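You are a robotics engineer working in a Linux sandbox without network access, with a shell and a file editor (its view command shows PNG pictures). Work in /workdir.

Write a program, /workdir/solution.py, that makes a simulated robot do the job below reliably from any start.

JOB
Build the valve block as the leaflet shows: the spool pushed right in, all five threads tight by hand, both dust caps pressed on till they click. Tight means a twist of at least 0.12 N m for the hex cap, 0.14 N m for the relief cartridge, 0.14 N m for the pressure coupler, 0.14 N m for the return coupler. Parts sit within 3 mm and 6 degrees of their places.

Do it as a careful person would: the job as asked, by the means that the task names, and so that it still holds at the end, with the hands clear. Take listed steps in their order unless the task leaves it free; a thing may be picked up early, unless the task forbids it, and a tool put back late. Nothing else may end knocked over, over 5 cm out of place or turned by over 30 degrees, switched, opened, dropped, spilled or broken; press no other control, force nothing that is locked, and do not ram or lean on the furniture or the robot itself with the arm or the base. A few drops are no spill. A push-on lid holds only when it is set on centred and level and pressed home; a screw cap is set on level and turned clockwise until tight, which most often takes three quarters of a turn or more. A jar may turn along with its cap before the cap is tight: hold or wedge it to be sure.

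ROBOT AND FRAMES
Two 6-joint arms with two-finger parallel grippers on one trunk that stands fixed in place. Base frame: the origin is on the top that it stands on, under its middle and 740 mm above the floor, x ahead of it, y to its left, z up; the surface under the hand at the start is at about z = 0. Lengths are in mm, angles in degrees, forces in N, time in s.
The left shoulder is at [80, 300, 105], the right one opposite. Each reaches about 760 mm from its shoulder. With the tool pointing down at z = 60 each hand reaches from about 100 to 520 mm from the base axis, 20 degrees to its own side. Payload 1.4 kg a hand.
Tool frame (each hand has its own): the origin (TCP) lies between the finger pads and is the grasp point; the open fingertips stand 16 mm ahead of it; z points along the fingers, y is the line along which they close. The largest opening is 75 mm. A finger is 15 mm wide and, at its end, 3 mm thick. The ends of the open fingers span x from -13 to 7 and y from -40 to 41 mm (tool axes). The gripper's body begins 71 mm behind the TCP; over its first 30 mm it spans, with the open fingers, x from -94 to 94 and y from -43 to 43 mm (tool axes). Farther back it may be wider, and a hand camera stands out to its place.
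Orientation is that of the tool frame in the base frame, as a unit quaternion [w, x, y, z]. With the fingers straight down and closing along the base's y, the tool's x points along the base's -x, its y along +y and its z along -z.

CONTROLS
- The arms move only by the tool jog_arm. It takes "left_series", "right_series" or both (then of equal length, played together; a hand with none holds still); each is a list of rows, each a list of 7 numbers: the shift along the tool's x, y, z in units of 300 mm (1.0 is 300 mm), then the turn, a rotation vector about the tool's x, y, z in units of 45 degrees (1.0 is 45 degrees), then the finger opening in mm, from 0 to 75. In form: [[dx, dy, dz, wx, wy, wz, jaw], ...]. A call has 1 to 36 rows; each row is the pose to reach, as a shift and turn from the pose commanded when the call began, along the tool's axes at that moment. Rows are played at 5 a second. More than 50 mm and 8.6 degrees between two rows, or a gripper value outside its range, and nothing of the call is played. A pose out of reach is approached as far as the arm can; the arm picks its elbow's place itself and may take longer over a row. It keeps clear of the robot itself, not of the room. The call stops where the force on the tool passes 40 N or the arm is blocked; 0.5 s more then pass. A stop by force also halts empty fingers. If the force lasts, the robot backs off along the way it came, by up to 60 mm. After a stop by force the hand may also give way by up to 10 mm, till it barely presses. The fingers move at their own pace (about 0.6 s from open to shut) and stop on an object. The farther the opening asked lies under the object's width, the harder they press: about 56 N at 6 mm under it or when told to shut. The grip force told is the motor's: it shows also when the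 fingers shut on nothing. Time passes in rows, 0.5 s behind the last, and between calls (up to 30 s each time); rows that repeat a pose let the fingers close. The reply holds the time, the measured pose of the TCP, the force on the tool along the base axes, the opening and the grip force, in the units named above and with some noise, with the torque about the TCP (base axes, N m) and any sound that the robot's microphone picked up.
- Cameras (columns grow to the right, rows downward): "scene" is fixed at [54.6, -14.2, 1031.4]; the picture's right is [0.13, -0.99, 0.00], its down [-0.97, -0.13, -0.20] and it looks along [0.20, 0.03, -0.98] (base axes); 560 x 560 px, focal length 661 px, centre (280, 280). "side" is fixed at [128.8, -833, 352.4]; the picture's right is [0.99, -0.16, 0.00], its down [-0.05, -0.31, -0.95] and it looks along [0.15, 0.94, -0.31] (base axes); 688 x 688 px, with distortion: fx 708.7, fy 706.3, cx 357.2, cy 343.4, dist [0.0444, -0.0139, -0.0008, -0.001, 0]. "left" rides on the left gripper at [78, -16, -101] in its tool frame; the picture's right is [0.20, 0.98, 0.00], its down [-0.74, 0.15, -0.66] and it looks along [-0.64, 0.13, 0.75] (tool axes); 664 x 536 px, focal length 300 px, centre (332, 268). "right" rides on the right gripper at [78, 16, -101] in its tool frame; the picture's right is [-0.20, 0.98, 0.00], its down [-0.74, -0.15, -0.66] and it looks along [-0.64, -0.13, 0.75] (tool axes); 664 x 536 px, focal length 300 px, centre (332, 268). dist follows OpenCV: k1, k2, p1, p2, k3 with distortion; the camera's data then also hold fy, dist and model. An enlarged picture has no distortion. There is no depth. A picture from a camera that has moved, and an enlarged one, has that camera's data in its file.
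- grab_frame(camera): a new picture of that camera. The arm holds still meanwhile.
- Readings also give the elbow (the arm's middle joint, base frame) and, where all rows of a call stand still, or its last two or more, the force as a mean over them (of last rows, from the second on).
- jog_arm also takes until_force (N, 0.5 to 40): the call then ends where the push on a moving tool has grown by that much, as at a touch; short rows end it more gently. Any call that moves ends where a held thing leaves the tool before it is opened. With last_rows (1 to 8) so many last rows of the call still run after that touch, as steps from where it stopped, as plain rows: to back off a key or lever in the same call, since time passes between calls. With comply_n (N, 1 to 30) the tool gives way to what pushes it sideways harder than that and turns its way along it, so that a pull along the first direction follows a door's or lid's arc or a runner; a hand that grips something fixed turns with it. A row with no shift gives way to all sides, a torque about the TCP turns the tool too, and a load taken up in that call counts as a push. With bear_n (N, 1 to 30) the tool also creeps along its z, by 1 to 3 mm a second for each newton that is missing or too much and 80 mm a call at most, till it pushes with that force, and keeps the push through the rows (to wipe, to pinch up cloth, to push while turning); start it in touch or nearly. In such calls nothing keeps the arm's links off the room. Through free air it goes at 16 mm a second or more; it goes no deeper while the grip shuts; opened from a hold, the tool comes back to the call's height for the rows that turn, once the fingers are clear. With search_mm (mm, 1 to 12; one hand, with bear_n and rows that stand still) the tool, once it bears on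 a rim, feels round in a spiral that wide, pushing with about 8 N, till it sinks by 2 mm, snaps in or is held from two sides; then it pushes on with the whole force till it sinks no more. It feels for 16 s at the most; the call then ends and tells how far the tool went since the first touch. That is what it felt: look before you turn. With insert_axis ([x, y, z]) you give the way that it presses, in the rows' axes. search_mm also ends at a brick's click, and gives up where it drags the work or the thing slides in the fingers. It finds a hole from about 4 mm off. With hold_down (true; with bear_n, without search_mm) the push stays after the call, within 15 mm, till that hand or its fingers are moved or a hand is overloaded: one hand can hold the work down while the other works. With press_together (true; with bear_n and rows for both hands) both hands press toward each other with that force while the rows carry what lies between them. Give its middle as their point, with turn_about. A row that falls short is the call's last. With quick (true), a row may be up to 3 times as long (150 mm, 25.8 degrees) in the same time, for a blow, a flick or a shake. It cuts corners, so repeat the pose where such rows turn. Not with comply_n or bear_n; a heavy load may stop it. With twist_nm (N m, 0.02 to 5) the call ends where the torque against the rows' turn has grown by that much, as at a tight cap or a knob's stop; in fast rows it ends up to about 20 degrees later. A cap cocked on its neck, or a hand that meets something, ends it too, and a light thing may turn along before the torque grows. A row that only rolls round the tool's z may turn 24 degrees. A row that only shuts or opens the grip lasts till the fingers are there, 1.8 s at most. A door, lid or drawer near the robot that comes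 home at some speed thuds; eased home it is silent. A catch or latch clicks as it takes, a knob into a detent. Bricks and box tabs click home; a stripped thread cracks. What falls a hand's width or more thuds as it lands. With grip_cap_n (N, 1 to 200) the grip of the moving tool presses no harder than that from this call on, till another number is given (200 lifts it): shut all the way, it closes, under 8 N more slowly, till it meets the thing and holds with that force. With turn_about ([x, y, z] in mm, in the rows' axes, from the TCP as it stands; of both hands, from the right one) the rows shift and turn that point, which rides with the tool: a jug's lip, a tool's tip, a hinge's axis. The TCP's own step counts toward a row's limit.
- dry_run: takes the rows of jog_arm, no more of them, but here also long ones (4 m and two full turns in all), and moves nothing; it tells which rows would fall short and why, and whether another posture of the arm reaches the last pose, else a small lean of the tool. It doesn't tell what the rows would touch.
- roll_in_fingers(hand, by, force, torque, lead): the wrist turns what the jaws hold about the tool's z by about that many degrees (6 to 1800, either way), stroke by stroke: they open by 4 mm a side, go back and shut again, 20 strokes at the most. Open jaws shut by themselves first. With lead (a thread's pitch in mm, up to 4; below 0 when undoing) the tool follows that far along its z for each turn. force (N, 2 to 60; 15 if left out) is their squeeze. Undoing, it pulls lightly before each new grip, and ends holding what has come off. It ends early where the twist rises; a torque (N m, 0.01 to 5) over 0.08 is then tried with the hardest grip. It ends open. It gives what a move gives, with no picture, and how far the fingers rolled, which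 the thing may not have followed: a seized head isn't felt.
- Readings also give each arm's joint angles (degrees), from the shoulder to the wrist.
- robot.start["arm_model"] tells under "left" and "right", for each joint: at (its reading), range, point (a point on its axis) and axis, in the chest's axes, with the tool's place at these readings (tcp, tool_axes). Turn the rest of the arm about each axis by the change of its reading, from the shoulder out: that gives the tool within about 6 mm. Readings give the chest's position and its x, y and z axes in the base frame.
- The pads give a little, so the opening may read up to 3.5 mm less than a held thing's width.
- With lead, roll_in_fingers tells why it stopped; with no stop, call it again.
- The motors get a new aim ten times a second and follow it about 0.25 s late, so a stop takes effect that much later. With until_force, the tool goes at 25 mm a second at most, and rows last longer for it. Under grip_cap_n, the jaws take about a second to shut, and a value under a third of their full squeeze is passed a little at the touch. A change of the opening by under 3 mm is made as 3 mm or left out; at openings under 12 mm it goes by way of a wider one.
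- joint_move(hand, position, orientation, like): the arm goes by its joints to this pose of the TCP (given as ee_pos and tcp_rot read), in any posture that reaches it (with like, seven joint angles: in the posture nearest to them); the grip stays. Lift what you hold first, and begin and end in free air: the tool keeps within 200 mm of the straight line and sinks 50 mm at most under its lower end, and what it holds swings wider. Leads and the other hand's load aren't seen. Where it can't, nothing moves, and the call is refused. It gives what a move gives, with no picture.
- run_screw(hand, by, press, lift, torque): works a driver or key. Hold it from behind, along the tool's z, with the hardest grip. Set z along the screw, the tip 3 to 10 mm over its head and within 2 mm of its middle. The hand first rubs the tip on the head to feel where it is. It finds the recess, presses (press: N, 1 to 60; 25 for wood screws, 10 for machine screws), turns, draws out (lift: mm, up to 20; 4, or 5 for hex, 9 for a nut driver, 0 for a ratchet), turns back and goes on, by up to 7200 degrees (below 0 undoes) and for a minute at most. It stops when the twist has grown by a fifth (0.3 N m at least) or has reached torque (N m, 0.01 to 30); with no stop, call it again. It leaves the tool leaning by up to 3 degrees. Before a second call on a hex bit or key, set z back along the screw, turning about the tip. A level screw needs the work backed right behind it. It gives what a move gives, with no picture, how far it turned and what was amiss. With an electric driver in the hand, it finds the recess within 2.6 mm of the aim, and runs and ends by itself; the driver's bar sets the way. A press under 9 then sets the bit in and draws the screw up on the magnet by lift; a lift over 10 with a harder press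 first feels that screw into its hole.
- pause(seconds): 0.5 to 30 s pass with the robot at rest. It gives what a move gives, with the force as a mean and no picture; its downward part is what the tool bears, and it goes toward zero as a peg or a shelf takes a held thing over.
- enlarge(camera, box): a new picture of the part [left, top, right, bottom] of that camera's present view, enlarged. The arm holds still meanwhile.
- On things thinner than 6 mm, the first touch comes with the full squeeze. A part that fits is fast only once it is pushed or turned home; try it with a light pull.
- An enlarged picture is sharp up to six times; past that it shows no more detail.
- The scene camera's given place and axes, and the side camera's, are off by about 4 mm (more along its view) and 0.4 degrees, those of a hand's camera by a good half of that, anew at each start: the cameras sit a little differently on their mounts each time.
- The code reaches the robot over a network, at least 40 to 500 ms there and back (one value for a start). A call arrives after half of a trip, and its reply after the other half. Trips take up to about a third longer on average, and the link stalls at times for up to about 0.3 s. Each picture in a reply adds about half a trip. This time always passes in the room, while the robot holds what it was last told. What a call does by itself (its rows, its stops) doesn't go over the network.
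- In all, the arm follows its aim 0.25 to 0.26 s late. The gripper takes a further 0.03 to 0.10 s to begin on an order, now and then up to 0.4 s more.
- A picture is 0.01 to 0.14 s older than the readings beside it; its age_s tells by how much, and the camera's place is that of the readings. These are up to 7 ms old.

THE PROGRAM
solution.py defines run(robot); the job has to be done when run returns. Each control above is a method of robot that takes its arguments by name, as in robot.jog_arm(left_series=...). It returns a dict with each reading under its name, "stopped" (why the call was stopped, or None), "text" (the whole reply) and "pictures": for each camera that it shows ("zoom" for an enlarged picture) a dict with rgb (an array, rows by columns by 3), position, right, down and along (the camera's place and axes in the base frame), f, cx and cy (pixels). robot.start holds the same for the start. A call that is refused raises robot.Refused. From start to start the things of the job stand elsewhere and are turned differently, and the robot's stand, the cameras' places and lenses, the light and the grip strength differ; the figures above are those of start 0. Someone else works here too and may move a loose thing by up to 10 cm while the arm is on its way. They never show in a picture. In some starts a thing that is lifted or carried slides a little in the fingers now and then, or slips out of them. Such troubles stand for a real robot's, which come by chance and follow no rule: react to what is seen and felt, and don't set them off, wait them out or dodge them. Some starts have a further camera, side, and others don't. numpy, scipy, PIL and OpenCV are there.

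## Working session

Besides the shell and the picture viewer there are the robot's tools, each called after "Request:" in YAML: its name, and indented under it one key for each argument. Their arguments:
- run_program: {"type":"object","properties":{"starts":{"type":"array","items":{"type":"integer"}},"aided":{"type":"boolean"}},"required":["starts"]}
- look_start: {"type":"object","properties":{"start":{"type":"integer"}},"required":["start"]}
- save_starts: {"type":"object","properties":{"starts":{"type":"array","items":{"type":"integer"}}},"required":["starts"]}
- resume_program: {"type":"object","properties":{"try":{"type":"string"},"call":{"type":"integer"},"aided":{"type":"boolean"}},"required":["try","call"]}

Start 0 reads:
time: 0.0
left_ee_pos: [397.3, 295.8, 118.6]
left_tcp_rot: [-0.007, 0.0, 1.0, -0.004]
left_force: [-0.9, -0.6, 0.6]
left_ft_torque: [0.0, 0.02, 0.01]
left_opening: 75.0
left_finger_force: 0.0
left_joint angles: [0.5, 25.3, 0.0, 75.2, 80.3, 89.6, 0.5]
left_elbow: [193.2, 299.1, 343.8]
right_ee_pos: [397.0, -296.2, 120.8]
right_tcp_rot: [-0.016, 0.002, 1.0, 0.003]
right_force: [-0.4, 0.6, 0.4]
right_ft_torque: [-0.02, 0.0, 0.03]
right_opening: 75.0
right_finger_force: 0.1
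right_joint angles: [0.4, 26.3, 0.0, 73.4, 82.1, 89.7, 0.6]
right_elbow: [197.1, -299.0, 341.9]
chest position: [-0.0, 0.0, 105.1]
chest axes: [[1.0, 0.0, 0.0], [0.0, 1.0, 0.0], [0.0, 0.0, 1.0]]
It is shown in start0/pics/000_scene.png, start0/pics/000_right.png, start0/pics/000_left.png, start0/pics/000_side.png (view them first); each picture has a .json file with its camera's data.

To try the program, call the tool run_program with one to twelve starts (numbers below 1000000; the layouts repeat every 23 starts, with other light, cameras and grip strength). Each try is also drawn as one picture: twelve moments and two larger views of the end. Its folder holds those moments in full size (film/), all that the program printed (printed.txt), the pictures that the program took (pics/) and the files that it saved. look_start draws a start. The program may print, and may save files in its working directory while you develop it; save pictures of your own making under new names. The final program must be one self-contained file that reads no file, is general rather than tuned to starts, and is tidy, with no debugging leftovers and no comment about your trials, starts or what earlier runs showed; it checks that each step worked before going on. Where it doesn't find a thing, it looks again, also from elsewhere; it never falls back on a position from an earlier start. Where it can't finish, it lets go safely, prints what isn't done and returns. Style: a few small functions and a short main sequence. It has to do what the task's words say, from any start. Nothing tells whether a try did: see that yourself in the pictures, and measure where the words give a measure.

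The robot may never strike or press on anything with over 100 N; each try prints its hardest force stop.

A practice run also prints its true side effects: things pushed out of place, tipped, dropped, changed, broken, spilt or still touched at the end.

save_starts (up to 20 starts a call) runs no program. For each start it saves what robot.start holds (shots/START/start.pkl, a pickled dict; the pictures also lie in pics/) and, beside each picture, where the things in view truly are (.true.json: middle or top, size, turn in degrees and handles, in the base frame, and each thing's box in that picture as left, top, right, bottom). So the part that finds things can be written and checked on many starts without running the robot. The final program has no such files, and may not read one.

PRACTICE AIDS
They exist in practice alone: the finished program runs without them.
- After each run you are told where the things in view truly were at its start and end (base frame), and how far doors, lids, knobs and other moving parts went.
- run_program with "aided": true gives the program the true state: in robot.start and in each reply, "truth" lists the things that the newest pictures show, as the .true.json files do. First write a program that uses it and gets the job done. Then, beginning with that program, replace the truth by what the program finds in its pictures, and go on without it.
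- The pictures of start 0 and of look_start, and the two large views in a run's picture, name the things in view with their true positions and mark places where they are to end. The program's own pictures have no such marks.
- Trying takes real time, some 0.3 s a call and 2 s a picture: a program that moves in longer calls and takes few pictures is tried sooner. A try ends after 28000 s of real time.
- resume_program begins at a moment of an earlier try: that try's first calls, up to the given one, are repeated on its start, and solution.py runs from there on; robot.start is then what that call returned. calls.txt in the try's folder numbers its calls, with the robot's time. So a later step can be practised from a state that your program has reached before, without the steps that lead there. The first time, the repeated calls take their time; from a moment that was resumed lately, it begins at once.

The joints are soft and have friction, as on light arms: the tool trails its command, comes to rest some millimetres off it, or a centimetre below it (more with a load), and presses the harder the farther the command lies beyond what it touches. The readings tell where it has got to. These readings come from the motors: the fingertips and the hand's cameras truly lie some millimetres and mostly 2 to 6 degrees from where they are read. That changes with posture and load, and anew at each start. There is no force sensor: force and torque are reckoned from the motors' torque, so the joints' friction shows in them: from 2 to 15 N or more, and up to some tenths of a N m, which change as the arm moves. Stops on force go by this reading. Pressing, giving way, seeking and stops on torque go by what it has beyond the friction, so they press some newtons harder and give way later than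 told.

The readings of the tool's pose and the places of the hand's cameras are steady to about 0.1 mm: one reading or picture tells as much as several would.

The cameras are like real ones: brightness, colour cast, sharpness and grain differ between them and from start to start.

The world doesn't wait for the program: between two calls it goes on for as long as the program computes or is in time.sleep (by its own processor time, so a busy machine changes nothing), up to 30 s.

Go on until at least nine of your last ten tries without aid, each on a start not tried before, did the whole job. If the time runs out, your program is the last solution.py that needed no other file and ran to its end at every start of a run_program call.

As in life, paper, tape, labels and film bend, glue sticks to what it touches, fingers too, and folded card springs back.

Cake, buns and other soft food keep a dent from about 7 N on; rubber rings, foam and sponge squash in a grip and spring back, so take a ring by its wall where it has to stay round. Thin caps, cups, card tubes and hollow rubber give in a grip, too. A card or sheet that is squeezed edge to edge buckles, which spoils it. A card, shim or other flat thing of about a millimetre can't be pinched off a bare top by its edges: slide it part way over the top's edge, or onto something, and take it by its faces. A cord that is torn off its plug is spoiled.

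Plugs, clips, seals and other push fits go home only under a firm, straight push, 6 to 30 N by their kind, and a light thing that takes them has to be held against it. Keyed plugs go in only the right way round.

```bash
cd /workdir; ls -laR . | head -50; nproc; free -g; python3 -c "import cv2, scipy, numpy; print(cv2.__version__, scipy.__version__, numpy.__version__)"
```

```text
.:
total 16
drwxr-xr-x  4 agent agent 4096 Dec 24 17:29 .
drwxr-xr-x 22 root  root  4096 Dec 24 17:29 ..
drwxr-xr-x  2 agent agent 4096 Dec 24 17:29 pics
drwxr-xr-x  3 agent agent 4096 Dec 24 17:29 start0

./pics:
total 8
drwxr-xr-x 2 agent agent 4096 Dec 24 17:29 .
drwxr-xr-x 4 agent agent 4096 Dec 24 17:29 ..

./start0:
total 12
drwxr-xr-x 3 agent agent 4096 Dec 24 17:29 .
drwxr-xr-x 4 agent agent 4096 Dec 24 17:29 ..
drwxr-xr-x 2 agent agent 4096 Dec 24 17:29 pics

./start0/pics:
total 1924
drwxr-xr-x 2 agent agent   4096 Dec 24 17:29 .
drwxr-xr-x 3 agent agent   4096 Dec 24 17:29 ..
-rw-r--r-- 1 agent agent    194 Jan  1  1970 000_left.json
-rw-r--r-- 1 agent agent 392101 Jan  1  1970 000_left.png
-rw-r--r-- 1 agent agent    197 Jan  1  1970 000_right.json
-rw-r--r-- 1 agent agent 369639 Jan  1  1970 000_right.png
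-rw-r--r-- 1 agent agent    195 Jan  1  1970 000_scene.json
-rw-r--r-- 1 agent agent 468649 Jan  1  1970 000_scene.png
-rw-r--r-- 1 agent agent    272 Jan  1  1970 000_side.json
-rw-r--r-- 1 agent agent 708529 Jan  1  1970 000_side.png
2
               total        used        free      shared  buff/cache   available
Mem:               3           0           3           0           0           3
Swap:              0           0           0
4.12.0 1.16.1 2.3.5
```

View /workdir/start0/pics/000_scene.png

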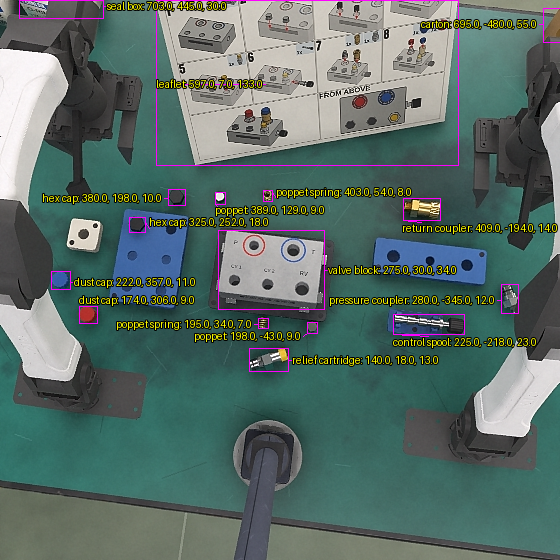

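View /workdir/start0/pics/000_side.png

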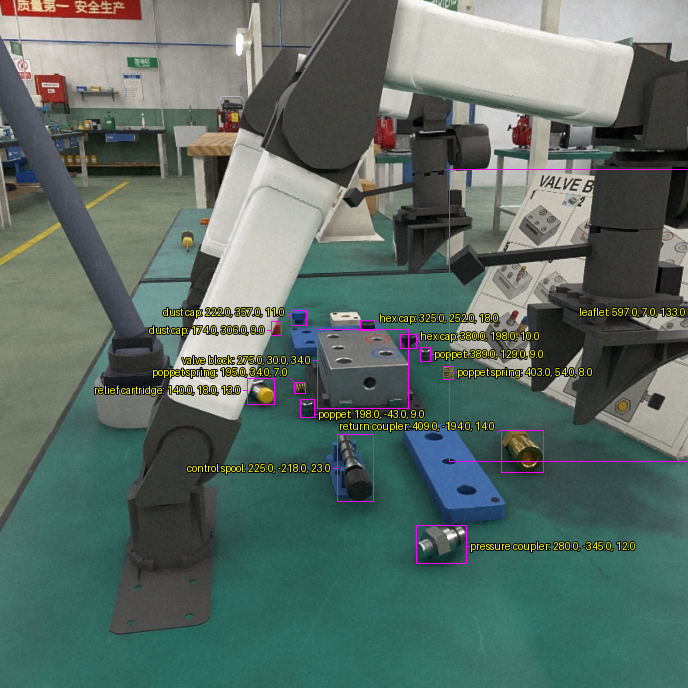

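View /workdir/start0/pics/000_left.png

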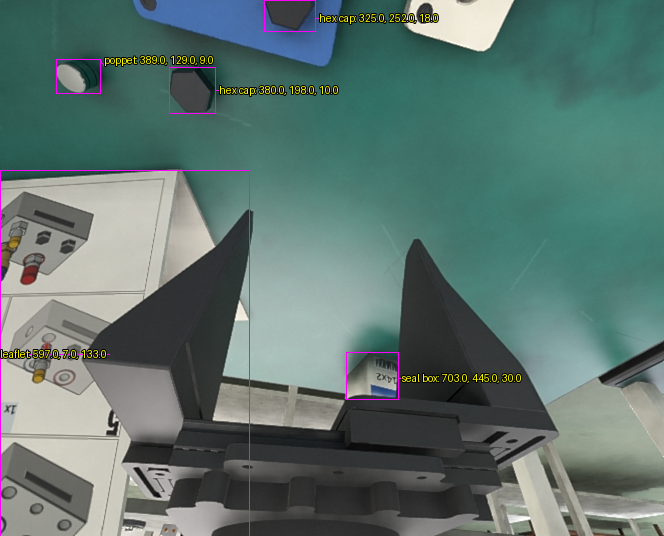

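View /workdir/start0/pics/000_right.png

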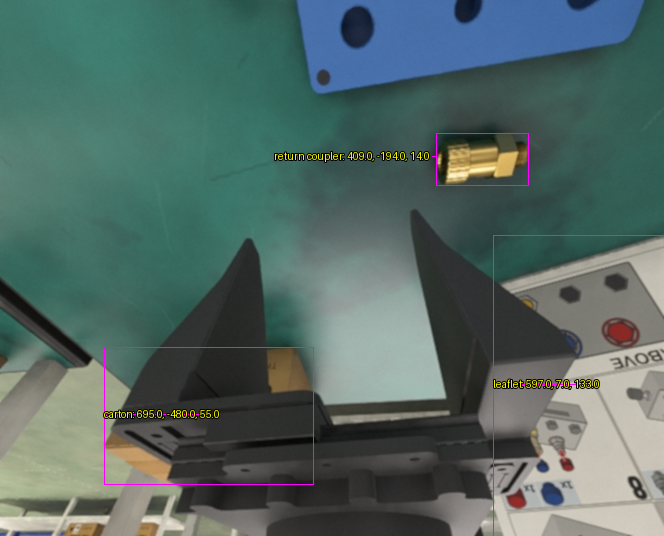

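Request:
save_starts:
  starts: [0,1,2,3,4,5,6,7,8,9,10,11,12,13,14,15,16,17,18,19]

```text
shots/0: start.pkl, pics/000_scene.true.json, pics/000_right.true.json, pics/000_left.true.json, pics/000_side.true.json
shots/1: start.pkl, pics/000_scene.true.json, pics/000_right.true.json, pics/000_left.true.json, pics/000_side.true.json
shots/2: start.pkl, pics/000_scene.true.json, pics/000_right.true.json, pics/000_left.true.json, pics/000_side.true.json
shots/3: start.pkl, pics/000_scene.true.json, pics/000_right.true.json, pics/000_left.true.json, pics/000_side.true.json
shots/4: start.pkl, pics/000_scene.true.json, pics/000_right.true.json, pics/000_left.true.json, pics/000_side.true.json
shots/5: start.pkl, pics/000_scene.true.json, pics/000_right.true.json, pics/000_left.true.json, pics/000_side.true.json
shots/6: start.pkl, pics/000_scene.true.json, pics/000_right.true.json, pics/000_left.true.json, pics/000_side.true.json
shots/7: start.pkl, pics/000_scene.true.json, pics/000_right.true.json, pics/000_left.true.json, pics/000_side.true.json
shots/8: start.pkl, pics/000_scene.true.json, pics/000_right.true.json, pics/000_left.true.json, pics/000_side.true.json
shots/9: start.pkl, pics/000_scene.true.json, pics/000_right.true.json, pics/000_left.true.json, pics/000_side.true.json
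shots/10: start.pkl, pics/000_scene.true.json, pics/000_right.true.json, pics/000_left.true.json, pics/000_side.true.json
shots/11: start.pkl, pics/000_scene.true.json, pics/000_right.true.json, pics/000_left.true.json, pics/000_side.true.json
shots/12: start.pkl, pics/000_scene.true.json, pics/000_right.true.json, pics/000_left.true.json, pics/000_side.true.json
shots/13: start.pkl, pics/000_scene.true.json, pics/000_right.true.json, pics/000_left.true.json, pics/000_side.true.json
shots/14: start.pkl, pics/000_scene.true.json, pics/000_right.true.json, pics/000_left.true.json, pics/000_side.true.json
shots/15: start.pkl, pics/000_scene.true.json, pics/000_right.true.json, pics/000_left.true.json, pics/000_side.true.json
shots/16: start.pkl, pics/000_scene.true.json, pics/000_right.true.json, pics/000_left.true.json, pics/000_side.true.json
shots/17: start.pkl, pics/000_scene.true.json, pics/000_right.true.json, pics/000_left.true.json, pics/000_side.true.json
shots/18: start.pkl, pics/000_scene.true.json, pics/000_right.true.json, pics/000_left.true.json, pics/000_side.true.json
shots/19: start.pkl, pics/000_scene.true.json, pics/000_right.true.json, pics/000_left.true.json, pics/000_side.true.json
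```

```bash
cd /workdir; cat start0/pics/*.json; ls shots shots/0 shots/0/pics
```

```text
{"position": [321.0, 280.1, 220.4], "right": [-0.2037, 0.979, -0.004], "down": [0.7473, 0.1581, 0.6453], "along": [0.6324, 0.1286, -0.7639], "f": 300.2, "cx": 332.0, "cy": 268.0, "age_s": 0.085}{"position": [322.2, -280.0, 223.1], "right": [0.2056, 0.9786, -0.0017], "down": [0.7589, -0.1584, 0.6317], "along": [0.618, -0.1311, -0.7751], "f": 300.2, "cx": 332.0, "cy": 268.0, "age_s": 0.096}{"position": [54.6, -14.2, 1031.4], "right": [0.1278, -0.9918, 0.0], "down": [-0.9709, -0.1251, -0.2043], "along": [0.2027, 0.0261, -0.9789], "f": 660.7, "cx": 280.0, "cy": 280.0, "age_s": 0.082}{"position": [128.8, -833.0, 352.4], "right": [0.987, -0.1609, 0.0], "down": [-0.0501, -0.307, -0.9504], "along": [0.1529, 0.938, -0.3111], "f": 708.7, "cx": 357.2, "cy": 343.4, "fy": 706.3, "dist": [0.0444, -0.0139, -0.0008, -0.001, 0], "model": "radial", "age_s": 0.084}shots:
0
1
10
11
12
13
14
15
16
17
18
19
2
3
4
5
6
7
8
9

shots/0:
pics
start.pkl

shots/0/pics:
000_left.json
000_left.png
000_left.true.json
000_right.json
000_right.png
000_right.true.json
000_scene.json
000_scene.png
000_scene.true.json
000_side.json
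000_side.png
000_side.true.json
```

```bash
cd /workdir; cat shots/0/pics/000_scene.true.json; echo; python3 -c "
import pickle
d=pickle.load(open('shots/0/start.pkl','rb'))
for k,v in d.items():
    if k=='pictures':
        for c,p in v.items(): print(c,{a:(b if a!='rgb' else b.shape) for a,b in p.items()})
    else: print(k,repr(v))
"
```

```text
{"time_s": 0.0, "things": [{"name": "poppet", "centre": [389.0, 129.0, 9.0], "size": [15.0, 15.0, 18.0], "yaw": -5.0, "tilt": 0, "foot_top_z": [0.0, 18.0], "box": [215, 192, 225, 204]}, {"name": "poppet spring", "centre": [403.0, 54.0, 8.0], "size": [14.0, 14.0, 15.0], "yaw": 37.0, "tilt": 0, "foot_top_z": [0.0, 15.0], "box": [263, 190, 272, 201]}, {"name": "poppet", "centre": [198.0, -43.0, 9.0], "size": [15.0, 15.0, 18.0], "yaw": -176.0, "tilt": 0, "foot_top_z": [0.0, 18.0], "box": [307, 322, 317, 333]}, {"name": "poppet spring", "centre": [195.0, 34.0, 7.0], "size": [14.0, 14.0, 15.0], "yaw": 87.0, "tilt": 90, "foot_top_z": [-3.0, 17.0], "box": [258, 318, 268, 328]}, {"name": "control spool", "centre": [225.0, -218.0, 23.0], "size": [24.0, 24.0, 106.0], "yaw": 180.0, "tilt": 90, "foot_top_z": [10.0, 36.0], "box": [393, 314, 464, 334]}, {"name": "hex cap", "centre": [325.0, 252.0, 18.0], "size": [25.0, 22.0, 19.0], "yaw": -90.0, "tilt": 0, "foot_top_z": [8.0, 27.0], "box": [129, 217, 145, 232]}, {"name": "hex cap", "centre": [380.0, 198.0, 10.0], "size": [25.0, 22.0, 19.0], "yaw": 44.0, "tilt": 0, "foot_top_z": [0.0, 19.0], "box": [168, 189, 185, 205]}, {"name": "relief cartridge", "centre": [140.0, 18.0, 13.0], "size": [30.0, 26.0, 58.0], "yaw": 26.0, "tilt": 90, "foot_top_z": [0.0, 26.0], "box": [249, 348, 288, 371]}, {"name": "pressure coupler", "centre": [280.0, -345.0, 12.0], "size": [28.0, 24.0, 44.0], "yaw": 114.0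, "tilt": 90, "foot_top_z": [0.0, 24.0], "box": [501, 284, 518, 313]}, {"name": "return coupler", "centre": [409.0, -194.0, 14.0], "size": [31.0, 29.0, 54.0], "yaw": -2.0, "tilt": 88, "foot_top_z": [-1.0, 29.0], "box": [403, 198, 440, 220]}, {"name": "dust cap", "centre": [174.0, 306.0, 9.0], "size": [24.0, 24.0, 18.0], "yaw": 26.0, "tilt": 0, "foot_top_z": [0.0, 18.0], "box": [79, 306, 97, 323]}, {"name": "dust cap", "centre": [222.0, 357.0, 11.0], "size": [26.0, 26.0, 22.0], "yaw": 74.0, "tilt": 0, "foot_top_z": [0.0, 22.0], "box": [51, 271, 70, 289]}, {"name": "valve block", "centre": [275.0, 30.0, 34.0], "size": [150.0, 96.0, 52.0], "yaw": -90.0, "tilt": 0, "foot_top_z": [8.0, 60.0], "box": [218, 230, 324, 309]}, {"name": "leaflet", "centre": [597.0, 7.0, 133.0], "size": [420.0, 193.0, 265.0], "yaw": -72.0, "tilt": 0, "foot_top_z": [0.0, 265.0], "box": [156, 0, 458, 165]}, {"name": "seal box", "centre": [703.0, 445.0, 30.0], "size": [110.0, 75.0, 60.0], "yaw": -100.0, "tilt": 0, "foot_top_z": [0.0, 60.0], "box": [19, 0, 103, 18]}, {"name": "carton", "centre": [695.0, -480.0, 55.0], "size": [200.0, 130.0, 110.0], "yaw": -89.0, "tilt": 0, "foot_top_z": [0.0, 110.0], "box": [543, 8, 560, 42]}]}
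stopped None
text 'time: 0.0\nleft_ee_pos: [397.3, 295.8, 118.6]\nleft_tcp_rot: [-0.007, 0.0, 1.0, -0.004]\nleft_force: [-0.9, -0.6, 0.6]\nleft_ft_torque: [0.0, 0.02, 0.01]\nleft_opening: 75.0\nleft_finger_force: 0.0\nleft_joint angles: [0.5, 25.3, 0.0, 75.2, 80.3, 89.6, 0.5]\nleft_elbow: [193.2, 299.1, 343.8]\nright_ee_pos: [397.0, -296.2, 120.8]\nright_tcp_rot: [-0.016, 0.002, 1.0, 0.003]\nright_force: [-0.4, 0.6, 0.4]\nright_ft_torque: [-0.02, 0.0, 0.03]\nright_opening: 75.0\nright_finger_force: 0.1\nright_joint angles: [0.4, 26.3, 0.0, 73.4, 82.1, 89.7, 0.6]\nright_elbow: [197.1, -299.0, 341.9]\nchest position: [-0.0, 0.0, 105.1]\nchest axes: [[1.0, 0.0, 0.0], [0.0, 1.0, 0.0], [0.0, 0.0, 1.0]]'
time 0.0
left_ee_pos [397.3, 295.8, 118.6]
left_tcp_rot [-0.007, 0.0, 1.0, -0.004]
left_force [-0.9, -0.6, 0.6]
left_ft_torque [0.0, 0.02, 0.01]
left_opening 75.0
left_finger_force 0.0
left_joint angles [0.5, 25.3, 0.0, 75.2, 80.3, 89.6, 0.5]
left_elbow [193.2, 299.1, 343.8]
right_ee_pos [397.0, -296.2, 120.8]
right_tcp_rot [-0.016, 0.002, 1.0, 0.003]
right_force [-0.4, 0.6, 0.4]
right_ft_torque [-0.02, 0.0, 0.03]
right_opening 75.0
right_finger_force 0.1
right_joint angles [0.4, 26.3, 0.0, 73.4, 82.1, 89.7, 0.6]
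right_elbow [197.1, -299.0, 341.9]
chest position [-0.0, 0.0, 105.1]
chest axes [[1.0, 0.0, 0.0], [0.0, 1.0, 0.0], [0.0, 0.0, 1.0]]
scene {'position': array([  54.6,  -14.2, 1031.4]), 'right': array([ 0.1278, -0.9918,  0.    ]), 'down': array([-0.9709, -0.1251, -0.2043]), 'along': array([ 0.2027,  0.0261, -0.9789]), 'f': 660.7, 'cx': 280.0, 'cy': 280.0, 'age_s': 0.082, 'rgb': (560, 560, 3)}
right {'position': array([ 322.2, -280. ,  223.1]), 'right': array([ 0.2056,  0.9786, -0.0017]), 'down': array([ 0.7589, -0.1584,  0.6317]), 'along': array([ 0.618 , -0.1311, -0.7751]), 'f': 300.2, 'cx': 332.0, 'cy': 268.0, 'age_s': 0.096, 'rgb': (536, 664, 3)}
left {'position': array([321. , 280.1, 220.4]), 'right': array([-0.2037,  0.979 , -0.004 ]), 'down': array([0.7473, 0.1581, 0.6453]), 'along': array([ 0.6324,  0.1286, -0.7639]), 'f': 300.2, 'cx': 332.0, 'cy': 268.0, 'age_s': 0.085, 'rgb': (536, 664, 3)}
side {'position': array([ 128.8, -833. ,  352.4]), 'right': array([ 0.987 , -0.1609,  0.    ]), 'down': array([-0.0501, -0.307 , -0.9504]), 'along': array([ 0.1529,  0.938 , -0.3111]), 'f': 708.7, 'cx': 357.2, 'cy': 343.4, 'fy': 706.3, 'dist': array([ 0.0444, -0.0139, -0.0008, -0.001 ,  0.    ]), 'model': 'radial', 'age_s': 0.084, 'rgb': (688, 688, 3)}
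arm_model {'left': {'at': [0.46, 25.28, 0.0, 75.19, 80.32, 89.57, 0.47], 'range': [[-148.0, 173.0], [-88.0, 118.0], [0.0, 0.0], [2.0, 175.0], [-88.0, 88.0], [2.0, 178.0], [-118.0, 118.0]], 'point': [[60.0, 300.0, -40.9], [80.0, 299.8, 0.0], [80.0, 299.8, 0.0], [192.7, 298.9, 238.8], [444.5, 296.9, 253.2], [483.0, 296.6, 178.7], [443.0, 296.6, 143.9]], 'axis': [[0.0, 0.0, -1.0], [0.0081, 1.0, 0.0], [0.0, 0.0, 0.0], [0.0081, 1.0, 0.0], [0.0081, 1.0, 0.0], [0.9999, -0.0081, -0.0138], [0.0139, 0.0074, 0.9999]], 'slides': [False, False, False, False, False, False, False], 'tcp': [397.2, 295.7, 13.6], 'tool_axes': [[-0.9999, -0.0001, 0.0139], [-0.0002, 1.0, -0.0074], [-0.0139, -0.0074, -0.9999]]}, 'right': {'at': [0.41, 26.29, 0.0, 73.41, 82.12, 89.69, 0.6], 'range': [[-148.0, 173.0], [-88.0, 118.0], [0.0, 0.0], [2.0, 175.0], [-88.0, 88.0], [2.0, 178.0], [-118.0, 118.0]], 'point': [[60.0, -300.0, -40.9], [80.0, -299.8, 0.0], [80.0, -299.8, 0.0], [196.9, -299.0, 236.7], [448.5, -297.2, 254.5], [485.7, -297.0, 179.3], [445.1, -297.1, 145.3]], 'axis': [[0.0, 0.0, 1.0], [-0.0072, 1.0, 0.0], [0.0, 0.0, 0.0], [-0.0072, 1.0, 0.0], [-0.0072, 1.0, 0.0], [-0.9995, -0.0072, 0.0319], [-0.0319, 0.0051, -0.9995]], 'slides': [False, False, False, False, False, False, False], 'tcp': [396.9, -296.2, 15.8], 'tool_axes': [[-0.9995, 0.0034, 0.032], [0.0036, 1.0, 0.005], [-0.0319, 0.0051, -0.9995]]}}
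```

Request:
save_starts:
  starts: [20,21,22,23,24,25,26,27,28,29,30,31,32,33,34,35,36,37,38,39]

```text
shots/20: start.pkl, pics/000_scene.true.json, pics/000_right.true.json, pics/000_left.true.json, pics/000_side.true.json
shots/21: start.pkl, pics/000_scene.true.json, pics/000_right.true.json, pics/000_left.true.json, pics/000_side.true.json
shots/22: start.pkl, pics/000_scene.true.json, pics/000_right.true.json, pics/000_left.true.json, pics/000_side.true.json
shots/23: start.pkl, pics/000_scene.true.json, pics/000_right.true.json, pics/000_left.true.json, pics/000_side.true.json
shots/24: start.pkl, pics/000_scene.true.json, pics/000_right.true.json, pics/000_left.true.json, pics/000_side.true.json
shots/25: start.pkl, pics/000_scene.true.json, pics/000_right.true.json, pics/000_left.true.json, pics/000_side.true.json
shots/26: start.pkl, pics/000_scene.true.json, pics/000_right.true.json, pics/000_left.true.json, pics/000_side.true.json
shots/27: start.pkl, pics/000_scene.true.json, pics/000_right.true.json, pics/000_left.true.json, pics/000_side.true.json
shots/28: start.pkl, pics/000_scene.true.json, pics/000_right.true.json, pics/000_left.true.json, pics/000_side.true.json
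shots/29: start.pkl, pics/000_scene.true.json, pics/000_right.true.json, pics/000_left.true.json, pics/000_side.true.json
shots/30: start.pkl, pics/000_scene.true.json, pics/000_right.true.json, pics/000_left.true.json, pics/000_side.true.json
shots/31: start.pkl, pics/000_scene.true.json, pics/000_right.true.json, pics/000_left.true.json, pics/000_side.true.json
shots/32: start.pkl, pics/000_scene.true.json, pics/000_right.true.json, pics/000_left.true.json, pics/000_side.true.json
shots/33: start.pkl, pics/000_scene.true.json, pics/000_right.true.json, pics/000_left.true.json, pics/000_side.true.json
shots/34: start.pkl, pics/000_scene.true.json, pics/000_right.true.json, pics/000_left.true.json, pics/000_side.true.json
shots/35: start.pkl, pics/000_scene.true.json, pics/000_right.true.json, pics/000_left.true.json, pics/000_side.true.json
shots/36: start.pkl, pics/000_scene.true.json, pics/000_right.true.json, pics/000_left.true.json, pics/000_side.true.json
shots/37: start.pkl, pics/000_scene.true.json, pics/000_right.true.json, pics/000_left.true.json, pics/000_side.true.json
shots/38: start.pkl, pics/000_scene.true.json, pics/000_right.true.json, pics/000_left.true.json, pics/000_side.true.json
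shots/39: start.pkl, pics/000_scene.true.json, pics/000_right.true.json, pics/000_left.true.json, pics/000_side.true.json
```

```bash
cd /workdir; mkdir -p tmp; cat > tmp/m.py <<'E'
import cv2, numpy as np, json,sys
for g,rng in enumerate([range(0,6),range(6,12),range(12,18),range(18,24)]):
    ims=[]
    for s in rng:
        im=cv2.imread(f'shots/{s}/pics/000_scene.png')
        cv2.putText(im,str(s),(5,25),0,0.9,(0,255,255),2)
        ims.append(cv2.resize(im,(600,600)))
    cv2.imwrite(f'tmp/m{g}.png',np.vstack([np.hstack(ims[:3]),np.hstack(ims[3:])]))
E
python3 tmp/m.py; python3 - <<'E'
import json
for s in range(24):
    t=json.load(open(f'/workdir/shots/{s}/pics/000_scene.true.json'))
    print(s,' | '.join(f"{x['name'][:9]} {x['centre'][0]:.0f},{x['centre'][1]:.0f},{x['centre'][2]:.0f} y{x['yaw']:.0f} t{x['tilt']}" for x in t['things'] if x['name'] not in('seal box','carton')))
E
```

```text
0 poppet 389,129,9 y-5 t0 | poppet sp 403,54,8 y37 t0 | poppet 198,-43,9 y-176 t0 | poppet sp 195,34,7 y87 t90 | control s 225,-218,23 y180 t90 | hex cap 325,252,18 y-90 t0 | hex cap 380,198,10 y44 t0 | relief ca 140,18,13 y26 t90 | pressure  280,-345,12 y114 t90 | return co 409,-194,14 y-2 t88 | dust cap 174,306,9 y26 t0 | dust cap 222,357,11 y74 t0 | valve blo 275,30,34 y-90 t0 | leaflet 597,7,133 y-72 t0
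1 poppet 139,-38,9 y157 t0 | poppet sp 406,174,8 y-120 t0 | poppet 138,-124,9 y-49 t0 | poppet sp 181,1,8 y-114 t0 | control s 225,-218,23 y180 t90 | hex cap 394,304,10 y140 t0 | hex cap 383,58,10 y-27 t0 | relief ca 376,-343,13 y173 t90 | pressure  379,-12,12 y165 t90 | return co 394,-116,14 y-156 t88 | dust cap 147,377,9 y-38 t0 | dust cap 398,238,11 y-40 t0 | valve blo 275,30,34 y-90 t0 | leaflet 577,-21,133 y-98 t0
2 poppet 354,42,9 y59 t0 | poppet sp 145,125,8 y-104 t0 | poppet 356,180,9 y18 t0 | poppet sp 269,384,8 y-65 t0 | control s 225,-168,23 y180 t90 | hex cap 371,333,10 y-58 t0 | hex cap 429,205,10 y-96 t0 | relief ca 285,-74,15 y160 t90 | pressure  392,130,12 y176 t90 | return co 152,-77,14 y-20 t88 | dust cap 137,390,9 y-121 t0 | dust cap 435,329,11 y118 t0 | leaflet 571,115,133 y-91 t0 | valve blo 275,80,34 y-90 t0
3 poppet 157,141,9 y149 t0 | poppet sp 378,108,8 y127 t0 | poppet 222,-75,9 y118 t0 | poppet sp 277,-73,7 y169 t90 | control s 225,-218,23 y180 t90 | hex cap 376,282,10 y86 t0 | hex cap 375,152,10 y-173 t0 | relief ca 127,1,13 y-80 t90 | pressure  276,-212,12 y-24 t90 | return co 412,-93,14 y21 t88 | dust cap 204,335,9 y66 t0 | dust cap 145,280,11 y-72 t0 | leaflet 590,79,133 y-87 t0 | valve blo 275,30,34 y-90 t0
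4 poppet 109,18,9 y98 t0 | poppet sp 318,344,8 y-175 t0 | poppet 348,196,9 y-160 t0 | poppet sp 320,247,8 y33 t0 | control s 175,-168,23 y180 t90 | hex cap 403,277,10 y36 t0 | hex cap 222,203,11 y-140 t64 | relief ca 341,-49,13 y-173 t90 | pressure  348,60,12 y144 t90 | return co 181,-68,14 y41 t88 | dust cap 164,406,9 y-114 t0 | dust cap 208,477,11 y46 t0 | leaflet 494,29,133 y-89 t0 | valve blo 225,80,34 y-90 t0
5 poppet 335,205,9 y145 t0 | poppet sp 374,84,8 y-44 t0 | poppet 413,83,9 y-142 t0 | poppet sp 134,-48,8 y-128 t0 | control s 225,-318,23 y180 t90 | hex cap 168,187,10 y49 t0 | hex cap 377,131,10 y24 t0 | relief ca 455,-229,13 y-95 t90 | pressure  144,-227,12 y-72 t90 | return co 135,-137,14 y171 t88 | dust cap 184,310,9 y-28 t0 | dust cap 238,279,11 y31 t0 | valve blo 275,-70,34 y-90 t0 | leaflet 571,45,133 y-95 t0
6 poppet 289,-139,9 y130 t0 | poppet sp 401,-303,8 y179 t0 | poppet 313,69,9 y-99 t0 | poppet sp 304,115,8 y72 t0 | control s 225,-518,23 y180 t90 | hex cap 325,-48,18 y-90 t0 | hex cap 325,-102,18 y-90 t0 | relief ca 385,-392,13 y-118 t90 | pressure  424,-566,12 y84 t90 | return co 95,-461,14 y-21 t88 | dust cap 153,-14,9 y92 t0 | dust cap 200,62,11 y37 t0 | leaflet 541,-272,133 y-93 t0 | valve blo 275,-270,34 y-90 t0 | clip box 545,600,30 y-99 t0
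7 poppet 391,10,9 y-19 t0 | poppet sp 327,42,8 y-102 t0 | poppet 181,223,9 y-110 t0 | poppet sp 341,281,8 y47 t0 | control s 225,-318,23 y180 t90 | hex cap 325,152,18 y-90 t0 | hex cap 379,52,10 y145 t0 | relief ca 466,-234,13 y114 t90 | pressure  380,-147,12 y53 t90 | return co 113,-145,14 y-41 t88 | dust cap 72,97,9 y-97 t0 | dust cap 109,162,11 y-40 t0 | valve blo 275,-70,34 y-90 t0 | leaflet 533,49,133 y-85 t0
8 poppet 374,251,9 y-174 t0 | poppet sp 184,-29,8 y-178 t0 | poppet 360,-70,9 y36 t0 | poppet sp 295,-186,8 y-103 t0 | control s 225,-318,23 y180 t90 | hex cap 430,202,10 y-106 t0 | hex cap 384,-6,10 y116 t0 | relief ca 148,59,13 y126 t90 | pressure  152,-209,12 y44 t90 | return co 278,-368,14 y-177 t88 | dust cap 215,272,9 y24 t0 | dust cap 407,303,11 y80 t0 | leaflet 556,-138,133 y-79 t0 | valve blo 275,-70,34 y-90 t0
9 poppet 172,217,9 y157 t0 | poppet sp 364,-70,8 y-88 t0 | poppet 213,43,9 y82 t0 | poppet sp 156,153,8 y-32 t0 | control s 225,-318,23 y180 t90 | hex cap 420,156,10 y16 t0 | hex cap 384,57,10 y-5 t0 | relief ca 259,49,13 y-70 t90 | pressure  159,-107,12 y-101 t90 | return co 292,-428,14 y-85 t88 | dust cap 192,294,9 y-108 t0 | dust cap 271,318,11 y-180 t0 | valve blo 275,-70,34 y-90 t0 | leaflet 600,-21,133 y-91 t0
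10 poppet 282,148,7 y-146 t90 | poppet sp 145,286,8 y23 t0 | poppet 263,387,9 y28 t0 | poppet sp 392,231,8 y9 t0 | control s 225,-218,23 y180 t90 | hex cap 325,252,18 y-90 t0 | hex cap 388,129,10 y75 t0 | relief ca 155,-123,13 y97 t90 | pressure  439,-213,12 y-36 t90 | return co 178,-370,14 y-20 t88 | dust cap 154,327,9 y-135 t0 | dust cap 359,294,11 y175 t0 | leaflet 550,99,133 y-80 t0 | valve blo 275,30,34 y-90 t0
11 poppet 206,29,9 y-92 t0 | poppet sp 161,15,8 y3 t0 | poppet 136,-27,9 y-83 t0 | poppet sp 265,-216,8 y-24 t0 | control s 225,-318,23 y180 t90 | hex cap 354,257,10 y83 t0 | hex cap 383,-40,10 y173 t0 | relief ca 158,-75,13 y164 t90 | pressure  423,-372,12 y-141 t90 | return co 421,-178,14 y2 t88 | dust cap 123,157,9 y-85 t0 | dust cap 135,207,11 y-33 t0 | valve blo 275,-70,34 y-90 t0 | leaflet 586,-58,133 y-90 t0
12 poppet 335,387,9 y172 t0 | poppet sp 314,430,8 y-158 t0 | poppet 172,253,9 y-41 t0 | poppet sp 337,308,8 y114 t0 | control s 225,-218,23 y180 t90 | hex cap 411,166,10 y103 t0 | hex cap 428,112,10 y-52 t0 | relief ca 80,-122,13 y22 t90 | pressure  79,-37,12 y-7 t90 | return co 136,-4,14 y171 t88 | dust cap 147,420,9 y98 t0 | dust cap 385,320,11 y-125 t0 | valve blo 275,30,34 y-90 t0 | leaflet 573,19,133 y-89 t0
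13 poppet 339,133,9 y144 t0 | poppet sp 355,411,8 y99 t0 | poppet 172,15,9 y-168 t0 | poppet sp 423,109,8 y107 t0 | control s 225,-218,23 y180 t90 | hex cap 395,217,10 y30 t0 | hex cap 406,160,10 y-148 t0 | relief ca 276,-217,13 y160 t90 | pressure  404,-149,12 y-1 t90 | return co 413,-67,14 y-8 t88 | dust cap 141,283,9 y-2 t0 | dust cap 461,221,11 y-122 t0 | valve blo 275,30,34 y-90 t0 | leaflet 582,-40,133 y-96 t0
14 poppet 412,180,9 y162 t0 | poppet sp 406,289,8 y159 t0 | poppet 157,-6,9 y-5 t0 | poppet sp 319,-42,8 y-87 t0 | control s 225,-168,23 y180 t90 | hex cap 367,354,10 y92 t0 | hex cap 407,139,10 y160 t0 | relief ca 279,-241,13 y172 t90 | pressure  441,-105,12 y44 t90 | return co 246,-32,14 y-93 t88 | dust cap 149,250,9 y171 t0 | dust cap 178,450,11 y-68 t0 | leaflet 590,157,133 y-85 t0 | valve blo 275,80,34 y-90 t0
15 poppet 177,-35,9 y-6 t0 | poppet sp 590,-81,8 y-85 t0 | poppet 402,7,9 y176 t0 | poppet sp 334,143,8 y14 t0 | control s 768,-25,23 y-90 t90 | hex cap 277,163,10 y-33 t0 | hex cap 372,186,10 y-140 t0 | relief ca 531,-142,13 y-62 t90 | pressure  758,-194,12 y6 t90 | return co 489,143,14 y44 t88 | dust cap 321,-137,9 y-59 t0 | dust cap 136,43,11 y72 t0 | leaflet 506,341,133 y-6 t0 | valve blo 520,25,34 y0 t0
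16 poppet 360,236,9 y105 t0 | poppet sp 328,370,8 y-51 t0 | poppet 206,29,9 y54 t0 | poppet sp 78,483,8 y166 t0 | control s 175,-68,23 y180 t90 | hex cap 344,328,10 y-44 t0 | hex cap 317,479,10 y98 t0 | relief ca 70,81,13 y9 t90 | pressure  421,-18,12 y-154 t90 | return co 369,129,14 y-11 t88 | dust cap 16,443,9 y172 t0 | dust cap 230,612,11 y-88 t0 | leaflet 525,239,133 y-94 t0 | valve blo 225,180,34 y-90 t0
17 poppet 284,135,9 y79 t0 | poppet sp 375,32,8 y-177 t0 | poppet sp 162,228,8 y-95 t0 | control s 225,-218,23 y180 t90 | hex cap 411,212,10 y61 t0 | hex cap 396,150,10 y-95 t0 | relief ca 389,-281,13 y114 t90 | pressure  122,41,12 y160 t90 | return co 131,-131,14 y1 t88 | dust cap 170,311,9 y144 t0 | dust cap 380,394,11 y173 t0 | leaflet 578,116,133 y-87 t0 | valve blo 275,30,34 y-90 t0
18 poppet 303,-36,9 y-109 t0 | poppet sp 201,-108,8 y87 t0 | poppet 149,-338,9 y81 t0 | poppet sp 175,-225,8 y158 t0 | control s 225,-418,23 y180 t90 | hex cap 415,97,10 y8 t0 | hex cap 405,-3,10 y-132 t0 | relief ca 133,-93,13 y-9 t90 | pressure  528,-466,12 y45 t90 | return co 400,-195,14 y76 t88 | dust cap 68,119,9 y75 t0 | dust cap 318,237,11 y137 t0 | valve blo 275,-170,34 y-90 t0 | leaflet 578,-162,133 y-84 t0
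19 poppet 128,229,9 y127 t0 | poppet sp 301,217,8 y-17 t0 | poppet 135,112,9 y61 t0 | poppet sp 191,198,8 y44 t0 | control s 175,-168,23 y180 t90 | hex cap 379,372,10 y24 t0 | hex cap 385,303,10 y-140 t0 | relief ca 119,18,13 y91 t90 | pressure  221,-165,12 y130 t90 | return co 62,-132,14 y-8 t88 | dust cap -12,292,9 y86 t0 | dust cap 143,466,11 y23 t0 | leaflet 478,38,133 y-105 t0 | valve blo 225,80,34 y-90 t0
20 poppet 166,503,9 y133 t0 | poppet sp 192,157,7 y-100 t90 | poppet 237,248,7 y2 t90 | poppet sp 390,118,8 y-150 t0 | control s 225,-118,23 y180 t90 | hex cap 404,279,10 y-102 t0 | hex cap 421,200,10 y156 t0 | relief ca 394,25,13 y64 t90 | pressure  268,-89,12 y-95 t90 | return co 65,-105,14 y51 t88 | dust cap 142,292,9 y-18 t0 | dust cap 258,405,12 y75 t61 | valve blo 275,130,34 y-90 t0 | leaflet 583,158,133 y-86 t0
21 poppet 318,135,9 y96 t0 | poppet sp 279,255,8 y-109 t0 | poppet 235,98,9 y-171 t0 | poppet sp 300,-106,10 y149 t32 | control s 175,-268,23 y180 t90 | hex cap 390,225,10 y-2 t0 | hex cap 336,60,10 y58 t0 | relief ca 177,90,13 y132 t95 | pressure  347,-9,12 y98 t90 | return co 57,-136,14 y44 t88 | dust cap 41,178,9 y-59 t0 | leaflet 530,-76,133 y-96 t0 | valve blo 225,-20,34 y-90 t0
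22 poppet 148,430,9 y-47 t0 | poppet sp 189,388,8 y-43 t0 | poppet 276,350,9 y17 t0 | poppet sp 141,119,8 y69 t0 | control s 225,-168,23 y180 t90 | hex cap 387,379,10 y-103 t0 | hex cap 405,130,10 y-176 t0 | relief ca 155,-160,13 y-169 t90 | pressure  278,-153,12 y150 t90 | return co 395,-45,14 y82 t88 | dust cap 141,281,9 y80 t0 | dust cap 146,353,11 y54 t0 | leaflet 590,127,133 y-89 t0 | valve blo 275,80,34 y-90 t0
23 poppet 389,129,9 y-5 t0 | poppet sp 403,54,8 y37 t0 | poppet 198,-43,9 y-176 t0 | poppet sp 195,34,7 y87 t90 | control s 225,-218,23 y180 t90 | hex cap 325,252,18 y-90 t0 | hex cap 380,198,10 y44 t0 | relief ca 140,18,13 y26 t90 | pressure  280,-345,12 y114 t90 | return co 409,-194,14 y-2 t88 | dust cap 174,306,9 y26 t0 | dust cap 222,357,11 y74 t0 | valve blo 275,30,34 y-90 t0 | leaflet 597,7,133 y-72 t0
```

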